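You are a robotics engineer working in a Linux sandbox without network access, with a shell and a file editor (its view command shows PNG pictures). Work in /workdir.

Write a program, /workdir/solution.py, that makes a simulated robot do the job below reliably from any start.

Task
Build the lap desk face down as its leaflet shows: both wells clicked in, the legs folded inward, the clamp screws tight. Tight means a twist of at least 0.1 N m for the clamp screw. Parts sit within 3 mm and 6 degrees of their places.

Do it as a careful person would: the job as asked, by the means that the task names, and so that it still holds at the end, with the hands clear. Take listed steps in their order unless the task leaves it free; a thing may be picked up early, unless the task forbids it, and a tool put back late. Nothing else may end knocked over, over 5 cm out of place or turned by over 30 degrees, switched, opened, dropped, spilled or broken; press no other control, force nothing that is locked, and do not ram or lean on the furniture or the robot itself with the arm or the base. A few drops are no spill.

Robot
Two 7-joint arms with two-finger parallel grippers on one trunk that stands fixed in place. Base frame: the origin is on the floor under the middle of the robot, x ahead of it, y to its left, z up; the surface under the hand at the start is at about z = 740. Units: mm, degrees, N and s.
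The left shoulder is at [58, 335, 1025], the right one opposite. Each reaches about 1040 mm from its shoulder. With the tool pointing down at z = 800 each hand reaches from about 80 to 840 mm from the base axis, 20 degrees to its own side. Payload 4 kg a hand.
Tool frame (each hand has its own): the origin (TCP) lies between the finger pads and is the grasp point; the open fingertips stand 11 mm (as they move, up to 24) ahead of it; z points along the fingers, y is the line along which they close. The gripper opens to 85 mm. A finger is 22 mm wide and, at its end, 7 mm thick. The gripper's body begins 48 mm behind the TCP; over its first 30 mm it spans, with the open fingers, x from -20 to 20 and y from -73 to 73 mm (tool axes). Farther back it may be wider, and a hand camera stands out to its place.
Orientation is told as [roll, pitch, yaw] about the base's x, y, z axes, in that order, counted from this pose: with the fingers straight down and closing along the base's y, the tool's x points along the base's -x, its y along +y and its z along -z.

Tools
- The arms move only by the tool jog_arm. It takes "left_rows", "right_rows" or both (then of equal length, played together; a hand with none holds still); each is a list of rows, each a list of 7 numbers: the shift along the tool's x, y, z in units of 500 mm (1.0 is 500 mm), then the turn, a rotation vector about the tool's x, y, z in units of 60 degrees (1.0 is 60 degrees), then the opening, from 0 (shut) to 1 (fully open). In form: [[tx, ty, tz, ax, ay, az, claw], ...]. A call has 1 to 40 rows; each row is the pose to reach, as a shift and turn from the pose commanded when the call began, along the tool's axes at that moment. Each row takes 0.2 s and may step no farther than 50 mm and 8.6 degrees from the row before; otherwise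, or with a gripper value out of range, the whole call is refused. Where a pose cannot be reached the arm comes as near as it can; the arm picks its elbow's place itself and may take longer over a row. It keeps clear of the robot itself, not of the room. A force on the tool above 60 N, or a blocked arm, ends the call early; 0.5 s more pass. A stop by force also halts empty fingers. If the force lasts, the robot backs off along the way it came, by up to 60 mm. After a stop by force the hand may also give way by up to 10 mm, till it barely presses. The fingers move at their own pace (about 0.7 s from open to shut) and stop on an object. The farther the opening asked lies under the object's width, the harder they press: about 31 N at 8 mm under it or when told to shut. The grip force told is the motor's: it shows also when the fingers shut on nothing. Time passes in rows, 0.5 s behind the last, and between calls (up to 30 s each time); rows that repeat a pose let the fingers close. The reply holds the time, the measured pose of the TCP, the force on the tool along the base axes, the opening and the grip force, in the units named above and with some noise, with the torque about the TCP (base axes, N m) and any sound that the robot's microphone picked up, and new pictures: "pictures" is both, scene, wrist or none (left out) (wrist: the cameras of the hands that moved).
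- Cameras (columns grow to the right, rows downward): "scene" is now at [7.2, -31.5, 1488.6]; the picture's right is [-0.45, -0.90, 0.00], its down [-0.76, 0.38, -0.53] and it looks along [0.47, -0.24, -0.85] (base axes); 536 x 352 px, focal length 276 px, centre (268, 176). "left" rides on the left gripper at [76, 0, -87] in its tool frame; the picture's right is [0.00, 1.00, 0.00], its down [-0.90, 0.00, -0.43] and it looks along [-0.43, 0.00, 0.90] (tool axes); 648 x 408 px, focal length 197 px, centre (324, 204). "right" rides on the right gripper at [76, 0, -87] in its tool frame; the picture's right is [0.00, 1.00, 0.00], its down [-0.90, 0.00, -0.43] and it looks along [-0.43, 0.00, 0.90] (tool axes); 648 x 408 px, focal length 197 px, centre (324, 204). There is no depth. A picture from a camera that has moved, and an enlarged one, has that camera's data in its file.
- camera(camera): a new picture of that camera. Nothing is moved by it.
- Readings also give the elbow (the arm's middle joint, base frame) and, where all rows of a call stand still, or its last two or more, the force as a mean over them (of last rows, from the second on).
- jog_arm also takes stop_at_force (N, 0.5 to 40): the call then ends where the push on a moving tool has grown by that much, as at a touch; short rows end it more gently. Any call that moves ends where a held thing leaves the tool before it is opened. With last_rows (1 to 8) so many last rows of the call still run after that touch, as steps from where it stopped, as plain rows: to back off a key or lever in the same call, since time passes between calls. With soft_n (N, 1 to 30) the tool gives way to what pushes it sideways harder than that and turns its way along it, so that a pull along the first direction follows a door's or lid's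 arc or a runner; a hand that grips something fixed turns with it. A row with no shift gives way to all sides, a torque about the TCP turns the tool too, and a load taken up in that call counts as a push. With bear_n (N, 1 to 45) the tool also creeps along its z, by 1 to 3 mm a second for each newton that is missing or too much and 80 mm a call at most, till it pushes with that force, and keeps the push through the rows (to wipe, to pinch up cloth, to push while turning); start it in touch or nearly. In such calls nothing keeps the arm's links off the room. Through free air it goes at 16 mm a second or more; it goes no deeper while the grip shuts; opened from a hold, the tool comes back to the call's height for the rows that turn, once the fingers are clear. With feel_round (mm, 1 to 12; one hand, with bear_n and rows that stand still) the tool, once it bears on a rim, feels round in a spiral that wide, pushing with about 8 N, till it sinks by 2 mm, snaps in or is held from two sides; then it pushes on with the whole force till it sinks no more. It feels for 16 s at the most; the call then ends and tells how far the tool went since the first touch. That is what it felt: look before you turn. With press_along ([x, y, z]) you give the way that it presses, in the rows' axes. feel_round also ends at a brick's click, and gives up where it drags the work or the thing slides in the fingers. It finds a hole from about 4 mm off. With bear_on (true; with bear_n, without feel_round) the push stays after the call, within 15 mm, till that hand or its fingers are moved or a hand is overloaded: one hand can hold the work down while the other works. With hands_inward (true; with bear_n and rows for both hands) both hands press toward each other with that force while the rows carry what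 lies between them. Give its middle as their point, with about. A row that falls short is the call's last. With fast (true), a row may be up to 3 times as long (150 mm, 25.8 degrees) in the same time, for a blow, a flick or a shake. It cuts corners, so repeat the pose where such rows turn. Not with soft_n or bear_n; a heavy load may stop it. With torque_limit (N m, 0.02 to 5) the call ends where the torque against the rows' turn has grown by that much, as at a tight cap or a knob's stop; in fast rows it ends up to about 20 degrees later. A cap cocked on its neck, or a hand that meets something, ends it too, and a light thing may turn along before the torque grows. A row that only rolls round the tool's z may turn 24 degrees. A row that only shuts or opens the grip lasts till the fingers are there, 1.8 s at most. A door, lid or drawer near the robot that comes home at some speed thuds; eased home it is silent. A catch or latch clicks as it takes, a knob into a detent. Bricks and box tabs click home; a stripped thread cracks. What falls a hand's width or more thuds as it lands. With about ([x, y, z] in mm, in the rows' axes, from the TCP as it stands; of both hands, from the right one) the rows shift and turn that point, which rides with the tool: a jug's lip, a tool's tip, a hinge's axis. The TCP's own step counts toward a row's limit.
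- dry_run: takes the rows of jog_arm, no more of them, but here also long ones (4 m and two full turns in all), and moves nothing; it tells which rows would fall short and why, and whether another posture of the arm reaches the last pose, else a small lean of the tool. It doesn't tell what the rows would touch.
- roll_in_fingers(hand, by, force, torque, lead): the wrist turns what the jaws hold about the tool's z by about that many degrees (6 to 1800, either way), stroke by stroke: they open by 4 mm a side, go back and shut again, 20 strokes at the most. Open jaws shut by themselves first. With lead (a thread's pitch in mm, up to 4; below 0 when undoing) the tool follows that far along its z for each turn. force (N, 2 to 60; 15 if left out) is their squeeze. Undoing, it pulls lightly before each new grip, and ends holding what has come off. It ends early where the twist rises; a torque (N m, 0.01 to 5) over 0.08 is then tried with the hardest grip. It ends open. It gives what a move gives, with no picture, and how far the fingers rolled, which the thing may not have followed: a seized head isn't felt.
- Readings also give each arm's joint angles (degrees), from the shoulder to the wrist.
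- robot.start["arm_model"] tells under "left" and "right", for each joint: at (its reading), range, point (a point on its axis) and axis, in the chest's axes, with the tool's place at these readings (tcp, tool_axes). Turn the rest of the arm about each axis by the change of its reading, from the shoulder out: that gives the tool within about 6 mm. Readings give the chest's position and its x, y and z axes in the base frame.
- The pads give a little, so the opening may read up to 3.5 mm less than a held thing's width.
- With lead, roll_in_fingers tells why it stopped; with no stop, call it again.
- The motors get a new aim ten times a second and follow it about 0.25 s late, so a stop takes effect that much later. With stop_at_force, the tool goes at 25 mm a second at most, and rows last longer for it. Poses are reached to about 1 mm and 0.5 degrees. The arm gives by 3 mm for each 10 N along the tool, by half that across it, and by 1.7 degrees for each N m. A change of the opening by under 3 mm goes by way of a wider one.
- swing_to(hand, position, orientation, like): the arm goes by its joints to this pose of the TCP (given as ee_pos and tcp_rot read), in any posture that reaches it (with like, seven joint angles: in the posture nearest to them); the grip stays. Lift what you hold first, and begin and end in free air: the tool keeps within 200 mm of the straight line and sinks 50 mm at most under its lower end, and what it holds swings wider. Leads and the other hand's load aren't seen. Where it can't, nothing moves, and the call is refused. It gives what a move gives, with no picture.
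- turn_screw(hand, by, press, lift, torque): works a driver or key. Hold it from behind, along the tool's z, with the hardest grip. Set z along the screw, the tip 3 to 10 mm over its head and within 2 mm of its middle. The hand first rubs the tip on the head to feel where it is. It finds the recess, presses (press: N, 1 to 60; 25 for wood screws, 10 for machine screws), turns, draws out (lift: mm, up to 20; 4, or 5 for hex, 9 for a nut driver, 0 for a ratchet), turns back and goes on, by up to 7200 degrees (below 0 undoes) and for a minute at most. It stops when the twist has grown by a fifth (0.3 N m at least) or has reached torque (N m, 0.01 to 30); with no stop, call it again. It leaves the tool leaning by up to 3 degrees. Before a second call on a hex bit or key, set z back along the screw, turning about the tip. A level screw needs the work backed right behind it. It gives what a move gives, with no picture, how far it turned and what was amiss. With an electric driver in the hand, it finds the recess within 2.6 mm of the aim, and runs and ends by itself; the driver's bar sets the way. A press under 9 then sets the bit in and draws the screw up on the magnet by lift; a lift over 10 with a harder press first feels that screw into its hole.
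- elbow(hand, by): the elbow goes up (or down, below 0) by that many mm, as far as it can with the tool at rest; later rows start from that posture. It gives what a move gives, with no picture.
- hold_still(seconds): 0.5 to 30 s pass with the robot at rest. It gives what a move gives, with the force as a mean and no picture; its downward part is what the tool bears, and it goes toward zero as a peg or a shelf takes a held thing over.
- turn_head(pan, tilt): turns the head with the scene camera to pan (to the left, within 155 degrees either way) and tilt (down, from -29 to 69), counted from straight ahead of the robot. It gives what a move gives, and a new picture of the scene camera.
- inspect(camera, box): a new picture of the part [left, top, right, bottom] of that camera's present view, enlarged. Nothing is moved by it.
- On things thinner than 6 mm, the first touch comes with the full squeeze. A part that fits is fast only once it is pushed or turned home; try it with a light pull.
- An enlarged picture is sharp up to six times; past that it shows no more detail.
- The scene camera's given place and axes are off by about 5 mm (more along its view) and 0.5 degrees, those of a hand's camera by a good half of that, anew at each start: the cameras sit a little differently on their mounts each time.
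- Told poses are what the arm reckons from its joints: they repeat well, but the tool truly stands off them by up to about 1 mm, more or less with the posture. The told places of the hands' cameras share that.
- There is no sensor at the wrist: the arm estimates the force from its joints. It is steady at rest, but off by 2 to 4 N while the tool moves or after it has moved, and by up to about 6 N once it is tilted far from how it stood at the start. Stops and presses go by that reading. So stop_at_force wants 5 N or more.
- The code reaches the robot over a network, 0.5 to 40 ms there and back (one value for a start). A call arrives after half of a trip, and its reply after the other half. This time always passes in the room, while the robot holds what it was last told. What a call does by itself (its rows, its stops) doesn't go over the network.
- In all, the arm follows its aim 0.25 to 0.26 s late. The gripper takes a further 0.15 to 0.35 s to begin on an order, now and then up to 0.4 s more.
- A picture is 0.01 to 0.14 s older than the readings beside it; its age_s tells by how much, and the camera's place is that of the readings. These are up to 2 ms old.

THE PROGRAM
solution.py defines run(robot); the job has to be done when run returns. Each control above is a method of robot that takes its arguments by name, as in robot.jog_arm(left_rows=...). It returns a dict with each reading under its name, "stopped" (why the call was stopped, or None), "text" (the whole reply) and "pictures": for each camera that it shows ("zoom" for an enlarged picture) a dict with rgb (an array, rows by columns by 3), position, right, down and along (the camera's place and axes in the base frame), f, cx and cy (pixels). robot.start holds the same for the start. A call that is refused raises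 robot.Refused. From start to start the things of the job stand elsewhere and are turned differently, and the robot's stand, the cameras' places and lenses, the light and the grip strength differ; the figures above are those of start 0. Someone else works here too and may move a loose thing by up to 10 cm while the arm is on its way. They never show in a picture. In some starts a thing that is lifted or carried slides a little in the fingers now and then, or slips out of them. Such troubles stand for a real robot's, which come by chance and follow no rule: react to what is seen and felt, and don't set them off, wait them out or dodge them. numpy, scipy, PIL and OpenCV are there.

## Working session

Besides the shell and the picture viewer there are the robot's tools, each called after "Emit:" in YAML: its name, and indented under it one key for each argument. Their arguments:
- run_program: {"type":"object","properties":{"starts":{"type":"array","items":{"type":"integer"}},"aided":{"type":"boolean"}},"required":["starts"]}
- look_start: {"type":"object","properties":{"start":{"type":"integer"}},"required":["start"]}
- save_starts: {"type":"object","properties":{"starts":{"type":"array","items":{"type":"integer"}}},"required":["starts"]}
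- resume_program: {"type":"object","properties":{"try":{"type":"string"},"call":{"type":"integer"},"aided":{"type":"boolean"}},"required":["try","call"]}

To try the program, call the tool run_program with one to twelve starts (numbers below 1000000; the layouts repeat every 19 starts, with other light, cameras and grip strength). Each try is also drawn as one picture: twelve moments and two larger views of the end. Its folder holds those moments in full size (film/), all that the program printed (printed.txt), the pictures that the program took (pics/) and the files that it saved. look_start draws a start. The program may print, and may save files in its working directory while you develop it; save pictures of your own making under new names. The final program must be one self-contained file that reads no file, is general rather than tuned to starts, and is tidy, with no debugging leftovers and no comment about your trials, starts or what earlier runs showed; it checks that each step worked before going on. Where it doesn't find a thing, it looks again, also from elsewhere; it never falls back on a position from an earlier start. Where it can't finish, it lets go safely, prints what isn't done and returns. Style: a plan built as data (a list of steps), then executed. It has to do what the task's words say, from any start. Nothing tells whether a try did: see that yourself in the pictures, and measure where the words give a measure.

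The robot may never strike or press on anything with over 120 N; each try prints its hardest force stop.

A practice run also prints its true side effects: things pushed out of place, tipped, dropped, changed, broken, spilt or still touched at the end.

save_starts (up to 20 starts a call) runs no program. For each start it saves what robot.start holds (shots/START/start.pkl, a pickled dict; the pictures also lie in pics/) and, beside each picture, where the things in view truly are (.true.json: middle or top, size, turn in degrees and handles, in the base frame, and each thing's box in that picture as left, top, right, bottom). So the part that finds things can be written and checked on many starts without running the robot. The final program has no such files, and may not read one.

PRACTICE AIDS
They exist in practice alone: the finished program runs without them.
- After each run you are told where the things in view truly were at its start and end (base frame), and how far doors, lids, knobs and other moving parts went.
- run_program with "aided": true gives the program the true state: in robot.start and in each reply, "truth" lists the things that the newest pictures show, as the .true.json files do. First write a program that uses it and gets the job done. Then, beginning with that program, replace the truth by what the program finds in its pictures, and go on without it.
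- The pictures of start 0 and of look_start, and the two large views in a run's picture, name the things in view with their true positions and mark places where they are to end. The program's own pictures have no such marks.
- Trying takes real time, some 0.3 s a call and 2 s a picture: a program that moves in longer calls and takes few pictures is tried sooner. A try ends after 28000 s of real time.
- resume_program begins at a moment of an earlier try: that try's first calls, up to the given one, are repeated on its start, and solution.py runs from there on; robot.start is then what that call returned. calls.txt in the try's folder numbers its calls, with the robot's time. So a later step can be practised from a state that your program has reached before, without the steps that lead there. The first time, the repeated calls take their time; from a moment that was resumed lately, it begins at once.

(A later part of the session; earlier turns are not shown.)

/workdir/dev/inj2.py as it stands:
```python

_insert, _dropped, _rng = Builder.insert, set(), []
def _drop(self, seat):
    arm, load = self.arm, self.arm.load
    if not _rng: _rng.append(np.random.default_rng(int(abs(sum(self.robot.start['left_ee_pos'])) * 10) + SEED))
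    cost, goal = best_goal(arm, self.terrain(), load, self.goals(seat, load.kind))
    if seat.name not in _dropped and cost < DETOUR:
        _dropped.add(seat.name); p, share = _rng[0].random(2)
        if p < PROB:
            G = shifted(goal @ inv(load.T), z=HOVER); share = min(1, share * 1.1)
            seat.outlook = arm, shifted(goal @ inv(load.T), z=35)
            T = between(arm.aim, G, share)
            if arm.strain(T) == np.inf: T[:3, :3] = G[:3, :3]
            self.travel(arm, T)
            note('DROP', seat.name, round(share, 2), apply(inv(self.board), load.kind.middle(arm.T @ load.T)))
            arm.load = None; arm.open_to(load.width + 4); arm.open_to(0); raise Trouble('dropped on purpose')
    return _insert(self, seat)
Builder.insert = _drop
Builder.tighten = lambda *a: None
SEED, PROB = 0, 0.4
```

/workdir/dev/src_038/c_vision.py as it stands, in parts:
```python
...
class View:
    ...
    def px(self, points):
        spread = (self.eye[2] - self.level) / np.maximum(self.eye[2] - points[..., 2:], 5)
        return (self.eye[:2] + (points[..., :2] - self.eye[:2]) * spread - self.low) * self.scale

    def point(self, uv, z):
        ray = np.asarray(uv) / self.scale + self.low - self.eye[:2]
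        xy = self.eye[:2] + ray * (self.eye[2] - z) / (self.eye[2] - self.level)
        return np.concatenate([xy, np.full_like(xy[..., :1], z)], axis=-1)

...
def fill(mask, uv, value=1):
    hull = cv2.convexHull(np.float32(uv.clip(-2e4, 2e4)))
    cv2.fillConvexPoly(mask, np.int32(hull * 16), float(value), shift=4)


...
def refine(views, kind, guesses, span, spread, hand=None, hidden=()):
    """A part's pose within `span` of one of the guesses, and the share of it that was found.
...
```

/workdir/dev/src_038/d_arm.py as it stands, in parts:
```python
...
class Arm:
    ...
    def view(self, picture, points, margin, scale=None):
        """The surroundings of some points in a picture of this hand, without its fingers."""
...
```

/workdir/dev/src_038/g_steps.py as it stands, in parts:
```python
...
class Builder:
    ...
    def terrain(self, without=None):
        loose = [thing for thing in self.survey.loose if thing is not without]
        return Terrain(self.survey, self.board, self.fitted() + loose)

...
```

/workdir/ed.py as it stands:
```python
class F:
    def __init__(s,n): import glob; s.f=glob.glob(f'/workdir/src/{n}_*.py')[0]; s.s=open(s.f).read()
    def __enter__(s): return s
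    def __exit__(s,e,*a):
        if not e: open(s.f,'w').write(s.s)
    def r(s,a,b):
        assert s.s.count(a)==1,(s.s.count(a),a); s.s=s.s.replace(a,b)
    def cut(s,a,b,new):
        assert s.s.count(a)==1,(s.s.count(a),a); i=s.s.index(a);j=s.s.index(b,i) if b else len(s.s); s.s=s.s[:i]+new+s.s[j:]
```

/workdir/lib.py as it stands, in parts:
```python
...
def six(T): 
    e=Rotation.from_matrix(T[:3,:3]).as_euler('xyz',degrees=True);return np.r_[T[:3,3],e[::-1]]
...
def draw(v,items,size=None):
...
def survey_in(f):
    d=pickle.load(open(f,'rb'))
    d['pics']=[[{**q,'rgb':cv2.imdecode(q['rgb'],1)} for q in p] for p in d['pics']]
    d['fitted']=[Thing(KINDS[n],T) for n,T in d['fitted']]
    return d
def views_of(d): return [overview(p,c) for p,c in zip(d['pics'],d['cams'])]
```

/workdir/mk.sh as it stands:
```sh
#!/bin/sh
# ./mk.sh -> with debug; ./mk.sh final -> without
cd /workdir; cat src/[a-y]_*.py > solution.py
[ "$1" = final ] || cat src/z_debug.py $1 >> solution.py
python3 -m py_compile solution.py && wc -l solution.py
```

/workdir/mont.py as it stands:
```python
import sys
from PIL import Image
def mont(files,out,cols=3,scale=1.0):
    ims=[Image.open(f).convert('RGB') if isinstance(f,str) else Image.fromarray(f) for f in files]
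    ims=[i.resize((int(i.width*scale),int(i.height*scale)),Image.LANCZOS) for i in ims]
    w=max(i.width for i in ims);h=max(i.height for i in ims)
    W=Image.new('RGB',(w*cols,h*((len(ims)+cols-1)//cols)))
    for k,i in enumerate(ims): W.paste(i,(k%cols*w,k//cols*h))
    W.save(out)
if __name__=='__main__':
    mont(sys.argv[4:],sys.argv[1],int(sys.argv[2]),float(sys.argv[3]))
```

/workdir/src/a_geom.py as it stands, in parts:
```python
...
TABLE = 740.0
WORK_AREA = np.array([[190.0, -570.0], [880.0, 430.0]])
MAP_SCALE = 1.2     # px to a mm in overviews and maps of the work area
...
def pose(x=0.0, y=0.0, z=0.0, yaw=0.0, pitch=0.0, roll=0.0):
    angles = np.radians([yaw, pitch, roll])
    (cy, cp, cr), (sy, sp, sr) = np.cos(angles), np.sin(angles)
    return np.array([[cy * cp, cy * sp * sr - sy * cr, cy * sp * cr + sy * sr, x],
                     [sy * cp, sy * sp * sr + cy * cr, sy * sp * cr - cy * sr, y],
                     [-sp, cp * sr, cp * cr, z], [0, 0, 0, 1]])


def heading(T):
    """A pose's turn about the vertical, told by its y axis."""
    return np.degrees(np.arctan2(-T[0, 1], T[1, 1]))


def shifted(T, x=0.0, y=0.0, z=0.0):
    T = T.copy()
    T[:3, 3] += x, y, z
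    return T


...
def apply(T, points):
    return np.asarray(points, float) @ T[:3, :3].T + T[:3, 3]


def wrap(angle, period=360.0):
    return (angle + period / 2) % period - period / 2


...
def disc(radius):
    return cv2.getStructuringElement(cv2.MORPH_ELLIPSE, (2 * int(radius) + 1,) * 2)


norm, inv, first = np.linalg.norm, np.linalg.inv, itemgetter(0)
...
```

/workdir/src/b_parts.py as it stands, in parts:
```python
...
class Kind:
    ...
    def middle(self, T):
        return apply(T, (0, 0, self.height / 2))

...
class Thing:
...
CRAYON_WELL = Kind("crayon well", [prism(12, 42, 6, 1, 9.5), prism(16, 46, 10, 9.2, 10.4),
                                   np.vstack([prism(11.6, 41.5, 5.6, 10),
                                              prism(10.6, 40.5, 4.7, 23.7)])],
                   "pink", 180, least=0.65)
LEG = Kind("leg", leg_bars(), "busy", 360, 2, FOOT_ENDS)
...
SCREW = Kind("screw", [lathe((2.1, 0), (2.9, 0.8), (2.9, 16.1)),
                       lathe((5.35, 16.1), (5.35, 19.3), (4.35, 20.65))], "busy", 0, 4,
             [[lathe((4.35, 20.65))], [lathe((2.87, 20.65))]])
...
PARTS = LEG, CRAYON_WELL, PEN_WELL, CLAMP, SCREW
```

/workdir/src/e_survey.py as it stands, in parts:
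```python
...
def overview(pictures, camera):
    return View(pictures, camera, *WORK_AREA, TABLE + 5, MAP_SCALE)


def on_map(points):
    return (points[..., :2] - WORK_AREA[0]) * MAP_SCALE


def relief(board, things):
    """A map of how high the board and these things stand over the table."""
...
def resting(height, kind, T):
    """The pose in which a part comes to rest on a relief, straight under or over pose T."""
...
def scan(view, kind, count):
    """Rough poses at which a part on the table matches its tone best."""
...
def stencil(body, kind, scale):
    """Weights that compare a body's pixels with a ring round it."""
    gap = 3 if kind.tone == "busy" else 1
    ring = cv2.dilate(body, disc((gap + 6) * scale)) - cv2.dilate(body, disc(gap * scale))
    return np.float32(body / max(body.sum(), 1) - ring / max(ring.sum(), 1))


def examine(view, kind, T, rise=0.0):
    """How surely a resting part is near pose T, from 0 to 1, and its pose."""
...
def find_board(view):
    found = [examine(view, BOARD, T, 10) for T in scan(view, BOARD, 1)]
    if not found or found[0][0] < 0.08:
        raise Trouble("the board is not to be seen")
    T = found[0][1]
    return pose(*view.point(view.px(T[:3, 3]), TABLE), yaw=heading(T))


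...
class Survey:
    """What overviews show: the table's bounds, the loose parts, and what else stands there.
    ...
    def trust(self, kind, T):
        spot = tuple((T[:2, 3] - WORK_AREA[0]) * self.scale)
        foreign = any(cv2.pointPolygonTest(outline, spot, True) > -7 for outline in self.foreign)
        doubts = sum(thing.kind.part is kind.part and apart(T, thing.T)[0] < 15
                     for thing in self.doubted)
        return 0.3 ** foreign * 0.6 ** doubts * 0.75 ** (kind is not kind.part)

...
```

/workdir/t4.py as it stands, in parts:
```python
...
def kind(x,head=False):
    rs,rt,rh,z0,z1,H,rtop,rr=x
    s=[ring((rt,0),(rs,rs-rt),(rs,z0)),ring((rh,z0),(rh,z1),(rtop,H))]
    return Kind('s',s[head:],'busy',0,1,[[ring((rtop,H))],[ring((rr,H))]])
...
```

```bash
cd /workdir && cat > e14.py <<'E'
from ed import F
with F('e') as f:
    f.r('''        self.scale, self.board, self.doubted = views[0].scale, board, doubted
''','''        self.relief, self.doubted = relief(board, fitted), doubted
''')
    f.r("spot = tuple((T[:2, 3] - WORK_AREA[0]) * self.scale)","spot = tuple(on_map(T[:3, 3]))")
    f.cut('''                middle = way.middle(T)
''','''        taken = []''','''                sureness, T = max((examine(view, way, rest) for rest in self.rests(view, way, T)),
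                                  key=first)
                found.append(Thing(way, T, sureness * self.trust(way, T)))
''')
    f.r('''    def find(self, views, kind, count):''','''    def rests(self, view, kind, T):
        """The poses in which a part may rest that is seen where it would be at T."""
        uv, found = view.px(kind.middle(T)), []
        for rise in range(0, 36, 4):
            x, y, _ = view.point(uv, TABLE + rise + kind.height / 2)
            rest = resting(self.relief, kind, pose(x, y, yaw=heading(T)))
            if abs(rest[2, 3] - TABLE - rise) < 3:
                found.append(rest)
        return found or [T]

    def find(self, views, kind, count):''')
with F('f') as f:
    f.cut('''        self.survey, self.scale = survey''','''    def bare''','''        self.survey, self.relief = survey, relief(board, things)
        height = TABLE + np.maximum(self.relief, survey.ground)
        self.maps = [cv2.dilate(height, disc(margin * MAP_SCALE)) for margin, _ in self.MARGINS]

''')
    f.r("((points[:, :2] - WORK_AREA[0]) * self.scale).astype","on_map(points).astype")
with F('g') as f:
    f.r('''            found.append((score, way, T))
        score, way, T = max(found, key=first)
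''','''            found.append((score, way, T))
        under = self.terrain(without=thing).relief
        for x, y in itertools.product((0, -5, 5), repeat=2):
            propped = resting(under, thing.kind, shifted(thing.T, x, y))
            if propped[2, 3] > TABLE + 2:
                play = min(5, 120 / thing.kind.radius)
                spread = 3, 3, 2, 4 * bool(thing.kind.period), play, play
                T, score = refine([view], thing.kind, [propped], 14, spread, hidden=twins)
                found.append((score - 0.1, thing.kind, T))
        score, way, T = max(found, key=first)
''')
    f.cut('''                in_the_seat = ''','''                options.append((cost, arm, thing''','''                in_the_way = thing.T[2, 3] > TABLE + 2
                cost += 200 * (max(0, 0.4 - thing.sureness) - in_the_way) - thing.T[1, 3] / 40
''')
E
python3 e14.py && cat > t17.py <<'E'
from lib import *
def tilt(T): return round(float(np.degrees(np.arccos(min(1,T[2,2])))))
def short(t): return (t.kind.name[:3] if t.kind is t.kind.part else 'LY',*t.kind.middle(t.T).round().astype(int).tolist(),tilt(t.T),round(float(t.sureness),2))
def job(a):
    run,n=a.split(':');d=survey_in(f'runs/{run}/survey1.pkl');t=time.time();S0=Survey(views_of(d),d['board'],d['fitted'],[],None);t=time.time()-t
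    if n=='1': return a,f'{t:.0f}s',round(min(t.sureness for t in S0.loose),2),len(S0.loose),[short(t) for t in S0.loose if t.T[2,3]>741]
    d=survey_in(f'runs/{run}/survey{n}.pkl');S=Survey(views_of(d),d['board'],d['fitted'],[],S0)
    return a,f'{t:.0f}s',round(min(t.sureness for t in S0.loose),2),len(S0.loose),[short(t) for t in S0.loose if t.T[2,3]>741],len(S.loose)+len(d['fitted']),[short(t) for t in S.loose if t.T[2,3]>741 or t.sureness<.22]
from multiprocessing import Pool
cv2.setNumThreads(1)
with Pool(2) as p:
    for r in p.map(job,sys.argv[1:]): print(*r)
E
time python3 t17.py 033_start4:2 033_start8:5 033_start13:2 033_start0:5 033_start2:10 033_start7:5 033_start7:7 033_start0:2 033_start15:2 033_start2:2 033_start7:6
```

```text
033_start4:2 7s 0.28 12 [] 11 []
033_start8:5 5s 0.23 12 [] 12 [('leg', 291, -284, 760, 10, 0.22)]
033_start13:2 7s 0.32 12 [] 12 [('pen', 418, -160, 770, 13, 0.61)]
033_start0:5 5s 0.25 12 [] 12 [('cla', 376, -114, 766, 0, 0.26)]
033_start2:10 5s 0.31 12 [] 12 [('cla', 355, 125, 751, 20, 0.54)]
033_start7:5 5s 0.24 12 [] 12 [('cla', 384, -116, 756, 0, 0.7)]
033_start7:7 5s 0.24 12 [] 12 [('LY', 778, -423, 746, 0, 0.14)]
033_start0:2 5s 0.25 12 [] 12 [('pen', 361, -196, 765, 0, 0.6)]
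033_start15:2 5s 0.26 12 [] 12 [('cra', 495, -76, 763, 0, 0.82)]
033_start2:2 6s 0.31 12 [] 11 []
033_start7:6 5s 0.24 12 [] 12 [('scr', 366, -84, 780, 0, 0.56)]
real	1m1.547s
user	1m57.237s
sys	0m1.267s
```

```bash
cd /workdir && grep -m2 "   loose" runs/033_start2/log.txt | cut -c1-200; cat > t18.py <<'E'
from lib import *
import lib
ims=[]
for a,kind in (('033_start4:2',LEG),('033_start8:5',LEG),('033_start2:2',CRAYON_WELL),('033_start7:6',SCREW)):
    run,n=a.split(':');d=survey_in(f'runs/{run}/survey{n}.pkl');vs=views_of(d)
    ex=lib.examine;L=[];keep={}
    def spy(view,k,T,rise=0.):
        s,U=ex(view,k,T,rise)
        if k is kind: L.append((s,T,U)); keep['seen']=view.seen.copy()
        return s,U
    lib.examine=spy;S=Survey(vs,d['board'],d['fitted'],[],None);lib.examine=ex
    print(a);L.sort(key=lambda x:-x[0])
    for s,T,U in L[:8]: print(f'  {s:.2f}',six(T),six(U))
    vs[0].seen=keep['seen'];im=draw(vs[0],[(kind,U) for s,T,U in L[:4]]).transpose(1,0,2)[::-1,::-1]
    ims.append(im[300:800,450:1090])
cv2.imwrite('v/a.png',np.vstack([np.hstack(ims[:2]),np.hstack(ims[2:])])[...,::-1])
E
python3 t18.py
```

```text
  42.4 #23    loose [('leg', 370, -370, 740, -17, 0.32), ('leg', 643, -326, 740, -102, 0.31), ('crayo', 712, -136, 740, 80, 0.94), ('pen w', 570, -199, 740, -1, 0.87), ('clamp', 555, -62, 740, 177, 0.
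 120.1 #65    loose [('leg', 643, -326, 740, -102, 0.32), ('leg', 370, -370, 740, -17, 0.31), ('crayo', 563, -64, 740, 168, 0.67), ('clamp', 633, -146, 740, 82, 0.85), ('clamp', 507, 208, 740, 163, 0.
033_start4:2
  0.26 [ 683.75 -284.58  740.    173.41    0.      0.  ] [ 682.57 -280.42  740.     -7.08    0.      0.  ]
  0.05 [ 556.58 -263.6   752.96  173.41  -11.44    0.31] [ 562.91 -267.19  752.96   -7.58   11.44   -0.31]
  0.04 [715.42  33.75 740.     0.     0.     0.  ] [715.03  34.22 740.     0.31   0.     0.  ]
  0.03 [589.2   66.38 747.51  -0.     4.82  -1.55] [592.83  70.76 747.51   0.23   4.82  -1.55]
  0.03 [ 408.47 -254.01  755.91   46.06  -10.97    2.87] [ 412.3  -254.44  755.91   45.75  -10.97    2.87]
  0.02 [ 553.63 -262.16  753.28  173.41  -11.72    0.32] [ 559.79 -267.17  753.28   -7.89   11.72   -0.32]
033_start8:5
  0.22 [ 292.61 -284.99  754.92    5.42    0.      9.73] [ 290.78 -282.66  754.92 -173.41    0.     -9.73]
  0.20 [ 294.15 -286.56  751.27    5.42    0.      7.38] [ 292.37 -282.79  751.27 -174.39    0.     -7.38]
  0.12 [ 320.3  -283.23  756.3     5.42   -2.12    9.44] [ 314.33 -285.94  756.3  -174.6     2.12   -9.44]
  0.08 [ 317.42 -283.99  751.27    5.42    0.      7.38] [ 316.34 -285.82  751.27 -174.13    0.     -7.38]
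  0.05 [ 320.47 -269.62  757.57   10.84   -3.75    9.34] [ 320.94 -274.13  757.57 -168.94    3.75   -9.34]
  0.05 [615.42  43.75 740.   178.83   0.     0.  ] [617.3   41.98 740.    -0.74   0.     0.  ]
  0.03 [532.06  34.34 745.98   0.     5.35   0.  ] [530.71  32.71 745.98 179.53  -5.35   0.  ]
  0.03 [531.21  66.14 746.12   0.     5.48   0.  ] [531.74  63.34 746.12 179.73  -5.48   0.  ]
033_start2:2
  0.67 [562.04 -63.99 740.   168.63   0.     0.  ] [562.53 -64.38 740.   168.19   0.     0.  ]
  0.14 [ 552.13 -108.58  740.    168.63    0.      0.  ] [ 555.05 -103.78  740.    168.96    0.      0.  ]
  0.12 [570.3  -19.41 740.   168.63   0.     0.  ] [570.02 -24.79 740.   171.12   0.     0.  ]
  0.05 [671.03 409.93 740.    42.16   0.     0.  ] [667.44 405.02 740.    40.5    0.     0.  ]
033_start7:6
  0.68 [ 644.57 -137.32  740.      0.      0.      0.  ] [ 647.3  -136.69  740.     -0.15    0.      0.  ]
  0.56 [364.59 -83.73 769.7    0.     0.     0.  ] [365.88 -84.04 769.7   -0.24   0.     0.  ]
  0.43 [374.63 -86.2  753.08   0.    24.31   0.  ] [367.56 -86.13 753.08  -0.84  24.31   0.  ]
  0.43 [366.6  -84.23 769.29   0.    26.57 -14.04] [360.16 -88.42 769.29  -0.19  26.57 -14.04]
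  0.41 [372.62 -85.71 753.59   0.    26.57 -14.04] [366.95 -90.98 753.59  -0.75  26.57 -14.04]
  0.27 [697.52 317.7  740.     0.     0.     0.  ] [695.05 313.91 740.    -0.02   0.     0.  ]
  0.25 [582.52 389.68 740.     0.     0.     0.  ] [580.15 391.34 740.     0.17   0.     0.  ]
  0.25 [629.68 -86.02 740.     0.     0.     0.  ] [626.8  -85.58 740.    -0.38   0.     0.  ]
```

View /workdir/v/a.png

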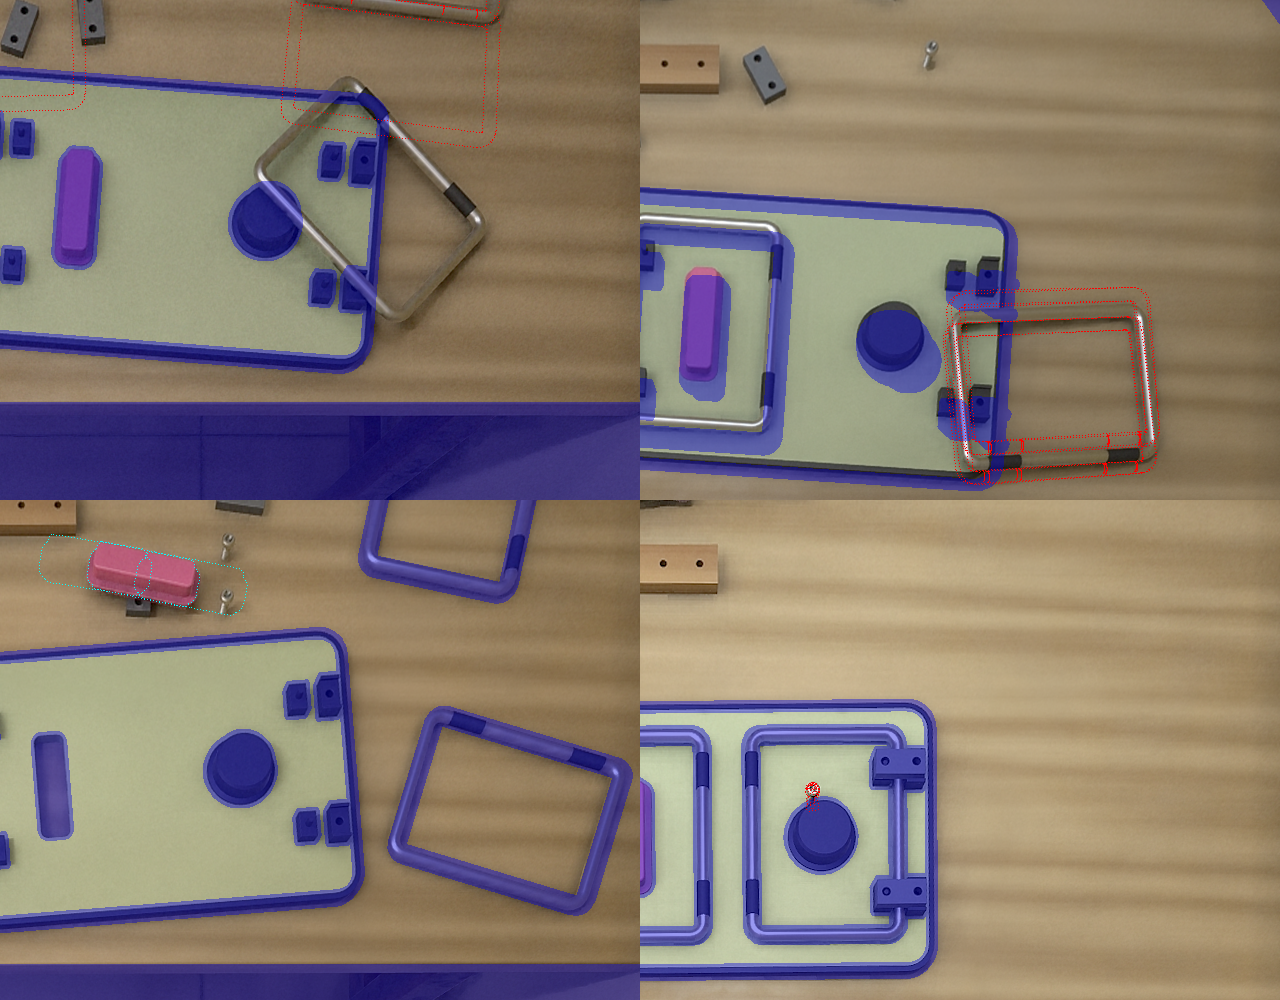

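```bash
cd /workdir && cat > t19.py <<'E'
from lib import *
def job(f):
    d=survey_in(f)
    t=[t for t in d.get('truth',[]) if t['name']=='desk board']
    if not t: return None
    B=find_board(overview(d['pics'][0],d['cams'][0]))
    return f[5:],norm(d['board'][:2,3]-t[0]['centre'][:2]),norm(B[:2,3]-t[0]['centre'][:2]),wrap(heading(B)-t[0]['yaw'],180),len(d['fitted'])
from multiprocessing import Pool
cv2.setNumThreads(1)
with Pool(2) as p: R=[r for r in p.map(job,sorted(glob.glob('runs/03[2347]_*/survey*.pkl'))) if r]
print(len(R),np.percentile([r[2] for r in R],[50,90,99,100]))
for r in R:
    if max(r[1:3])>3.5 or abs(r[3])>1.5: print(r[0],np.array(r[1:]))
E
time python3 t19.py
```

```text
multiprocessing.pool.RemoteTraceback: 
"""
Traceback (most recent call last):
  File "/workdir/t19.py", line 3, in job
    d=survey_in(f)
  File "/workdir/lib.py", line 36, in survey_in
    d['pics']=[[{**q,'rgb':cv2.imdecode(q['rgb'],1)} for q in p] for p in d['pics']]
                ^^^^^^^^^^^^^^^^^^^^^^^^^^^^^^^^^^^^
TypeError: 'str' object is not a mapping
"""

The above exception was the direct cause of the following exception:

Traceback (most recent call last):
  File "/workdir/t19.py", line 10, in <module>
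    with Pool(2) as p: R=[r for r in p.map(job,sorted(glob.glob('runs/03[2347]_*/survey*.pkl'))) if r]
                                     ~~~~~^^^^^^^^^^^^^^^^^^^^^^^^^^^^^^^^^^^^^^^^^^^^^^^^^^^^^^
TypeError: 'str' object is not a mapping

real	2m20.261s
user	4m24.379s
sys	0m5.845s
```

```bash
cd /workdir && sed -i 's/03\[2347\]/03[347]/' t19.py && time python3 t19.py
```

```text
141 [0.53 1.03 1.54 1.54]
real	2m2.713s
user	3m57.651s
sys	0m5.368s
```

```bash
cd /workdir && cat > e15.py <<'E'
from ed import F
with F('e') as f:
    f.r('''        for kind in PARTS:
            self.find(views, kind, kind.count - sum(thing.kind.part is kind for thing in fitted))
''','''        for kind in PARTS * 2:      # what is missed at first stands out once the rest is known
            known = sum(thing.kind.part is kind for thing in fitted + self.loose)
            self.find(views, kind, kind.count - known)
''')
    f.r('''    T, score = refine([view], kind, [T @ pose(yaw=turn) for turn in turns], 5,
                      (3, 3, rise, 8, 0, 0))''','''    span = 5 + kind.radius * norm(T[2, :2]) / 2
    T, score = refine([view], kind, [T @ pose(yaw=turn) for turn in turns], span,
                      (3, 3, rise, 8, 0, 0))''')
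    f.r("0.75 ** (kind is not kind.part)","0.75 ** ((kind is not kind.part) + high)")
    f.r('''        return 0.3 ** foreign''','''        high = T[2, 3] > TABLE + 25
        return 0.3 ** foreign''')
E
python3 e15.py; time python3 t17.py 033_start4:2 033_start4:3 033_start8:3 033_start8:4 033_start8:5 033_start13:2 033_start0:5 033_start2:10  033_start7:7 033_start2:2 033_start7:6; python3 t18.py | head -20
```

```text
033_start4:2 8s 0.28 12 [] 11 []
033_start4:3 5s 0.28 12 [] 11 []
033_start8:3 8s 0.23 12 [] 12 [('cra', 422, -36, 763, 0, 0.83)]
033_start8:4 4s 0.23 12 [] 12 []
033_start8:5 4s 0.23 12 [] 12 [('leg', 309, -290, 761, 10, 0.13)]
033_start13:2 4s 0.32 12 [] 12 [('pen', 418, -160, 770, 13, 0.61)]
033_start0:5 4s 0.25 12 [] 12 [('cla', 376, -114, 766, 0, 0.26)]
033_start2:10 4s 0.31 12 [] 12 [('cla', 355, 125, 751, 20, 0.54)]
033_start7:7 4s 0.24 12 [] 12 [('LY', 778, -423, 746, 0, 0.14)]
033_start2:2 5s 0.31 12 [] 11 []
033_start7:6 4s 0.24 12 [] 12 [('scr', 366, -84, 780, 0, 0.42)]
033_start4:2
  0.26 [ 683.75 -284.58  740.    173.41    0.      0.  ] [ 682.57 -280.42  740.     -7.08    0.      0.  ]
  0.05 [ 556.58 -263.6   752.96  173.41  -11.44    0.31] [ 562.92 -267.07  752.96   -7.51   11.44   -0.31]
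  0.04 [ 553.63 -262.16  753.28  173.41  -11.72    0.32] [ 561.7  -276.19  753.28   -7.36   11.72   -0.32]
  0.04 [715.42  33.75 740.     0.     0.     0.  ] [715.03  34.22 740.     0.31   0.     0.  ]
  0.04 [715.42  33.75 740.     0.     0.     0.  ] [715.03  34.22 740.     0.31   0.     0.  ]
  0.02 [589.2   66.38 747.51  -0.     4.82  -1.55] [592.29  73.29 747.51  -1.59   4.82  -1.55]
  -0.03 [ 408.47 -254.01  755.91   46.06  -10.97    2.87] [ 419.49 -248.29  755.91   46.78  -10.97    2.87]
  -0.03 [ 408.47 -254.01  755.91   46.06  -10.97    2.87] [ 419.49 -248.29  755.91   46.78  -10.97    2.87]
033_start8:5
  0.13 [ 320.3  -283.23  756.3     5.42   -2.12    9.44] [ 309.15 -289.19  756.3  -174.47    2.12   -9.44]
  0.12 [ 317.42 -283.99  751.27    5.42    0.      7.38] [ 310.4  -286.41  751.27 -174.08    0.     -7.38]
  0.10 [ 292.61 -284.99  754.92    5.42    0.      9.73] [ 301.65 -281.7   754.92 -173.44    0.     -9.73]
  0.10 [ 294.15 -286.56  751.27    5.42    0.      7.38] [ 303.15 -282.5   751.27 -174.47    0.     -7.38]
  0.05 [ 320.47 -269.62  757.57   10.84   -3.75    9.34] [ 320.94 -274.13  757.57 -168.94    3.75   -9.34]
  0.05 [615.42  43.75 740.   178.83   0.     0.  ] [617.3   41.98 740.    -0.74   0.     0.  ]
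  0.03 [531.24  33.21 746.12   0.     5.48   0.  ] [530.71  32.63 746.12 179.54  -5.48   0.  ]
  0.02 [532.06  34.34 745.98   0.     5.35   0.  ] [ 531.     25.06  745.98 -179.96   -5.35    0.  ]
033_start2:2
  0.67 [562.04 -63.99 740.   168.63   0.     0.  ] [562.53 -64.38 740.   168.19   0.     0.  ]
real	0m53.503s
user	1m42.933s
sys	0m1.006s
```

```bash
cd /workdir && cat > e16.py <<'E'
from ed import F
with F('e') as f:
    f.r('''def scan(view, kind, count):
    """Rough poses at which a part on the table matches its tone best."""''','''def scan(view, kind, count, lean=LEANS[0]):
    """Rough poses on the table at which a part is seen to match its tone best."""''')
    f.r('''        T, body = pose(*middle[:2], TABLE, yaw=yaw), np.zeros((2 * half + 1,) * 2, np.uint8)
        for solid in kind.solids:
            fill(body, (view.px(apply(T, solid)) - view.px(middle)) * shrink + half)''','''        T = pose(*middle[:2], TABLE) @ lean @ pose(yaw=yaw)
        body = np.zeros((2 * half + 1,) * 2, np.uint8)
        for solid in kind.solids:
            fill(body, (view.px(apply(T, solid)) - view.px(kind.middle(T))) * shrink + half)''')
    f.r('''def photograph(''','''LEANS = [np.eye(4), pose(z=18)]     # how a part may lie: on the table, on something, or propped up
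LEANS += [pose(z=14, yaw=yaw, pitch=9) @ pose(yaw=-yaw) for yaw in range(0, 360, 45)]


def photograph(''')
    f.cut('''        for kind in PARTS * 2:''','''        rough &=''','''        for leans, kind in itertools.product((LEANS[:1], LEANS), PARTS):
            known = sum(thing.kind.part is kind for thing in fitted + self.loose)
            self.find(views, kind, kind.count - known, leans if kind is LEG else leans[:1])
''')
    f.r("def find(self, views, kind, count):","def find(self, views, kind, count, leans):")
    f.r('''        for view, way in itertools.product(views, kind.ways):
            for T in scan(view, way, 3 * count + (24 if kind is SCREW else 1)):''','''        for view, way, lean in itertools.product(views, kind.ways, leans):
            for T in scan(view, way, 3 * count + (24 if kind is SCREW else 1), lean):''')
E
python3 e16.py; time python3 t17.py 033_start4:2 033_start4:3 033_start4:4 033_start8:5; python3 t18.py | head -18; grep -c look_over runs/033_start8/log.txt;  grep -A3 "DROP leg" runs/033_start8/log.txt | cut -c1-100; grep "   loose" runs/033_start8/log.txt | cut -c1-120
```

```text
033_start4:2 6s 0.28 12 [] 12 [('leg', 453, -250, 763, 11, 0.14)]
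033_start4:3 6s 0.28 12 [] 12 [('leg', 453, -250, 763, 11, 0.15)]
033_start4:4 5s 0.28 12 [] 12 [('leg', 452, -249, 764, 11, 0.15)]
033_start8:5 4s 0.23 12 [] 12 [('leg', 309, -290, 761, 10, 0.13)]
033_start4:2
  0.26 [ 683.75 -284.58  740.    173.41    0.      0.  ] [ 682.57 -280.42  740.     -7.08    0.      0.  ]
  0.14 [ 450.87 -254.01  757.71  135.48   -9.42   -5.2 ] [ 452.47 -248.69  757.71  -42.55    9.42    5.2 ]
  0.14 [ 433.89 -244.5   759.88  138.19  -10.29   -6.04] [ 444.44 -255.12  759.88  -42.27   10.29    6.04]
  0.13 [ 448.49 -252.61  758.45  135.48   -9.93   -5.32] [ 452.29 -248.7   758.45  -42.41    9.93    5.32]
  0.12 [ 438.75 -244.5   759.67  135.48  -10.5    -5.73] [ 451.93 -248.66  759.67  -42.08   10.5     5.73]
  0.06 [ 442.   -247.74  759.09  135.48   -8.58   -3.15] [ 450.32 -246.58  759.09  -42.48    8.58    3.15]
  0.05 [ 556.58 -263.6   752.96  173.41  -11.44    0.31] [ 562.92 -267.07  752.96   -7.51   11.44   -0.31]
  0.04 [ 553.63 -262.16  753.28  173.41  -11.72    0.32] [ 561.7  -276.19  753.28   -7.36   11.72   -0.32]
033_start8:5
  0.13 [ 320.3  -283.23  756.3     5.42   -2.12    9.44] [ 309.15 -289.19  756.3  -174.47    2.12   -9.44]
  0.12 [ 317.42 -283.99  751.27    5.42    0.      7.38] [ 310.4  -286.41  751.27 -174.08    0.     -7.38]
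  0.10 [ 292.61 -284.99  754.92    5.42    0.      9.73] [ 301.65 -281.7   754.92 -173.44    0.     -9.73]
  0.10 [ 294.15 -286.56  751.27    5.42    0.      7.38] [ 303.15 -282.5   751.27 -174.47    0.     -7.38]
  0.05 [ 320.47 -269.62  757.57   10.84   -3.75    9.34] [ 320.94 -274.13  757.57 -168.94    3.75   -9.34]
  0.05 [615.42  43.75 740.   178.83   0.     0.  ] [617.3   41.98 740.    -0.74   0.     0.  ]
  0.03 [531.24  33.21 746.12   0.     5.48   0.  ] [530.71  32.63 746.12 179.54  -5.48   0.  ]
  0.02 [532.06  34.34 745.98   0.     5.35   0.  ] [ 531.     25.06  745.98 -179.96   -5.35    0.  ]
7
 313.8 #170 DROP leg 2 0.43 [217.37 -33.39  63.04]
 314.9 #171    r jog_a 2x[0.0, 0.0, 0.0, 0.0, 0.0, 0.0, 14.0]  p[362.3, -284.9, 823.9] r[-0.1, -0.1,
 316.7 #172    r jog_a 2x[0.0, 0.0, 0.0, 0.0, 0.0, 0.0, 0.0]  p[362.3, -284.9, 823.9] r[-0.1, -0.1, 
 316.7 #172 !! fit dropped on purpose
  41.7 #23    loose [('leg', 334, -348, 740, -102, 0.26), ('leg', 545, -401, 740, -85, 0.24), ('crayo', 561, -121, 740, 
  86.1 #44    loose [('leg', 334, -348, 740, -102, 0.26), ('leg', 545, -401, 740, -85, 0.24), ('crayo', 561, -121, 740, 
 166.4 #89    loose [('leg', 334, -348, 740, -102, 0.25), ('leg', 545, -401, 740, -85, 0.25), ('crayo', 422, -36, 752, 3
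 285.9 #159    loose [('leg', 362, -393, 740, -102, np.float64(0.29)), ('clamp', 508, 76, 740, 123, 0.87), ('clamp', 648
 374.4 #210    loose [('leg', 301, -291, 740, -175, np.float64(0.1)), ('clamp', 560, 168, 740, 56, 0.92), ('clamp', 568,
 472.0 #260    loose [('clamp', 427, 115, 740, 157, 0.88), ('clamp', 508, 76, 740, 123, 0.87), ('clamp', 648, -143, 740,
 636.0 #346    loose [('clamp', 626, -152, 740, 108, 0.84), ('screw', 646, 155, 740, 0, 0.75), ('screw', 400, 225, 740, 
real	0m52.538s
user	1m25.690s
sys	0m0.664s
```

```bash
cd /workdir && python3 - <<'E'
from ed import F
with F('e') as f:
    f.r('''    weights = np.minimum(stencil(body, kind, view.scale), view.seen)
''','''    weights = stencil(body, kind, view.scale)
    weights = weights * view.seen if kind is LEG else np.minimum(weights, view.seen)
''')
E
cat > t20.py <<'E'
"true and false leg sureness over saved surveys"
from lib import *
import lib
def job(f):
    d=survey_in(f);tr=[t['centre'] for t in d['truth'] if t['name']=='folding leg']
    if sum(t.kind is LEG for t in d['fitted'])==2 or len(tr)<2: return None
    LEG.count=3; ex=lib.examine;L=[]
    def spy(view,k,T,rise=0.):
        s,U=ex(view,k,T,rise)
        if k is LEG: L.append((s,U))
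        return s,U
    lib.examine=spy;S=Survey(views_of(d),d['board'],d['fitted'],[],None);lib.examine=ex
    dist=lambda T:min(norm(LEG.middle(T)-c) for c in tr)
    return f[5:],[(round(float(t.sureness),2),round(float(dist(t.T)))) for t in S.loose if t.kind is LEG],round(max([s for s,T in L if dist(T)>25]+[0]),2)
from multiprocessing import Pool
cv2.setNumThreads(1)
with Pool(2) as p:
    for r in p.map(job,sum([sorted(glob.glob('runs/'+a)) for a in sys.argv[1:]],[])):
        if r: print(*r)
E
time python3 t20.py "034_*/survey1.pkl" "033_start4/survey[234].pkl" 033_start8/survey5.pkl
```

```text
034_start38/survey1.pkl [(0.27, 4), (0.24, 3)] 0.06
034_start39/survey1.pkl [(0.23, 5), (0.19, 6)] 0.04
034_start40/survey1.pkl [(0.31, 4), (0.23, 2)] 0.07
034_start41/survey1.pkl [(0.33, 5), (0.31, 3)] 0.06
034_start42/survey1.pkl [(0.31, 3), (0.29, 3), (0.1, 7)] 0.06
034_start43/survey1.pkl [(0.35, 7), (0.28, 7)] 0.06
034_start44/survey1.pkl [(0.26, 4), (0.23, 3)] 0.03
034_start45/survey1.pkl [(0.26, 3), (0.25, 4)] 0.04
034_start46/survey1.pkl [(0.38, 5), (0.27, 3)] 0.05
034_start47/survey1.pkl [(0.34, 6), (0.26, 4)] 0.09
034_start48/survey1.pkl [(0.41, 1), (0.41, 4)] 0.05
034_start49/survey1.pkl [(0.31, 6), (0.26, 4)] 0.08
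033_start4/survey2.pkl [(0.26, 4), (0.24, 1)] 0.06
033_start4/survey3.pkl [(0.24, 1)] 0.07
033_start4/survey4.pkl [(0.24, 1)] 0.08
033_start8/survey5.pkl [(0.17, 7), (0.24, 13)] 0.05
real	2m1.674s
user	3m21.476s
sys	0m0.787s
```

```bash
cd /workdir && sed -e 's/if p < PROB:/if p < (0.8 if seat.kind is LEG else PROB):/' -e 's/share = min(1, share \* 1.1)/share = min(1, 0.2 + share * 0.8)/' -e 's/SEED, PROB = 0, 0.4/SEED, PROB = 5, 0.2/' dev/inj2.py > dev/inj4.py && ./mk.sh dev/inj4.py
```

```text
1572 solution.py
```

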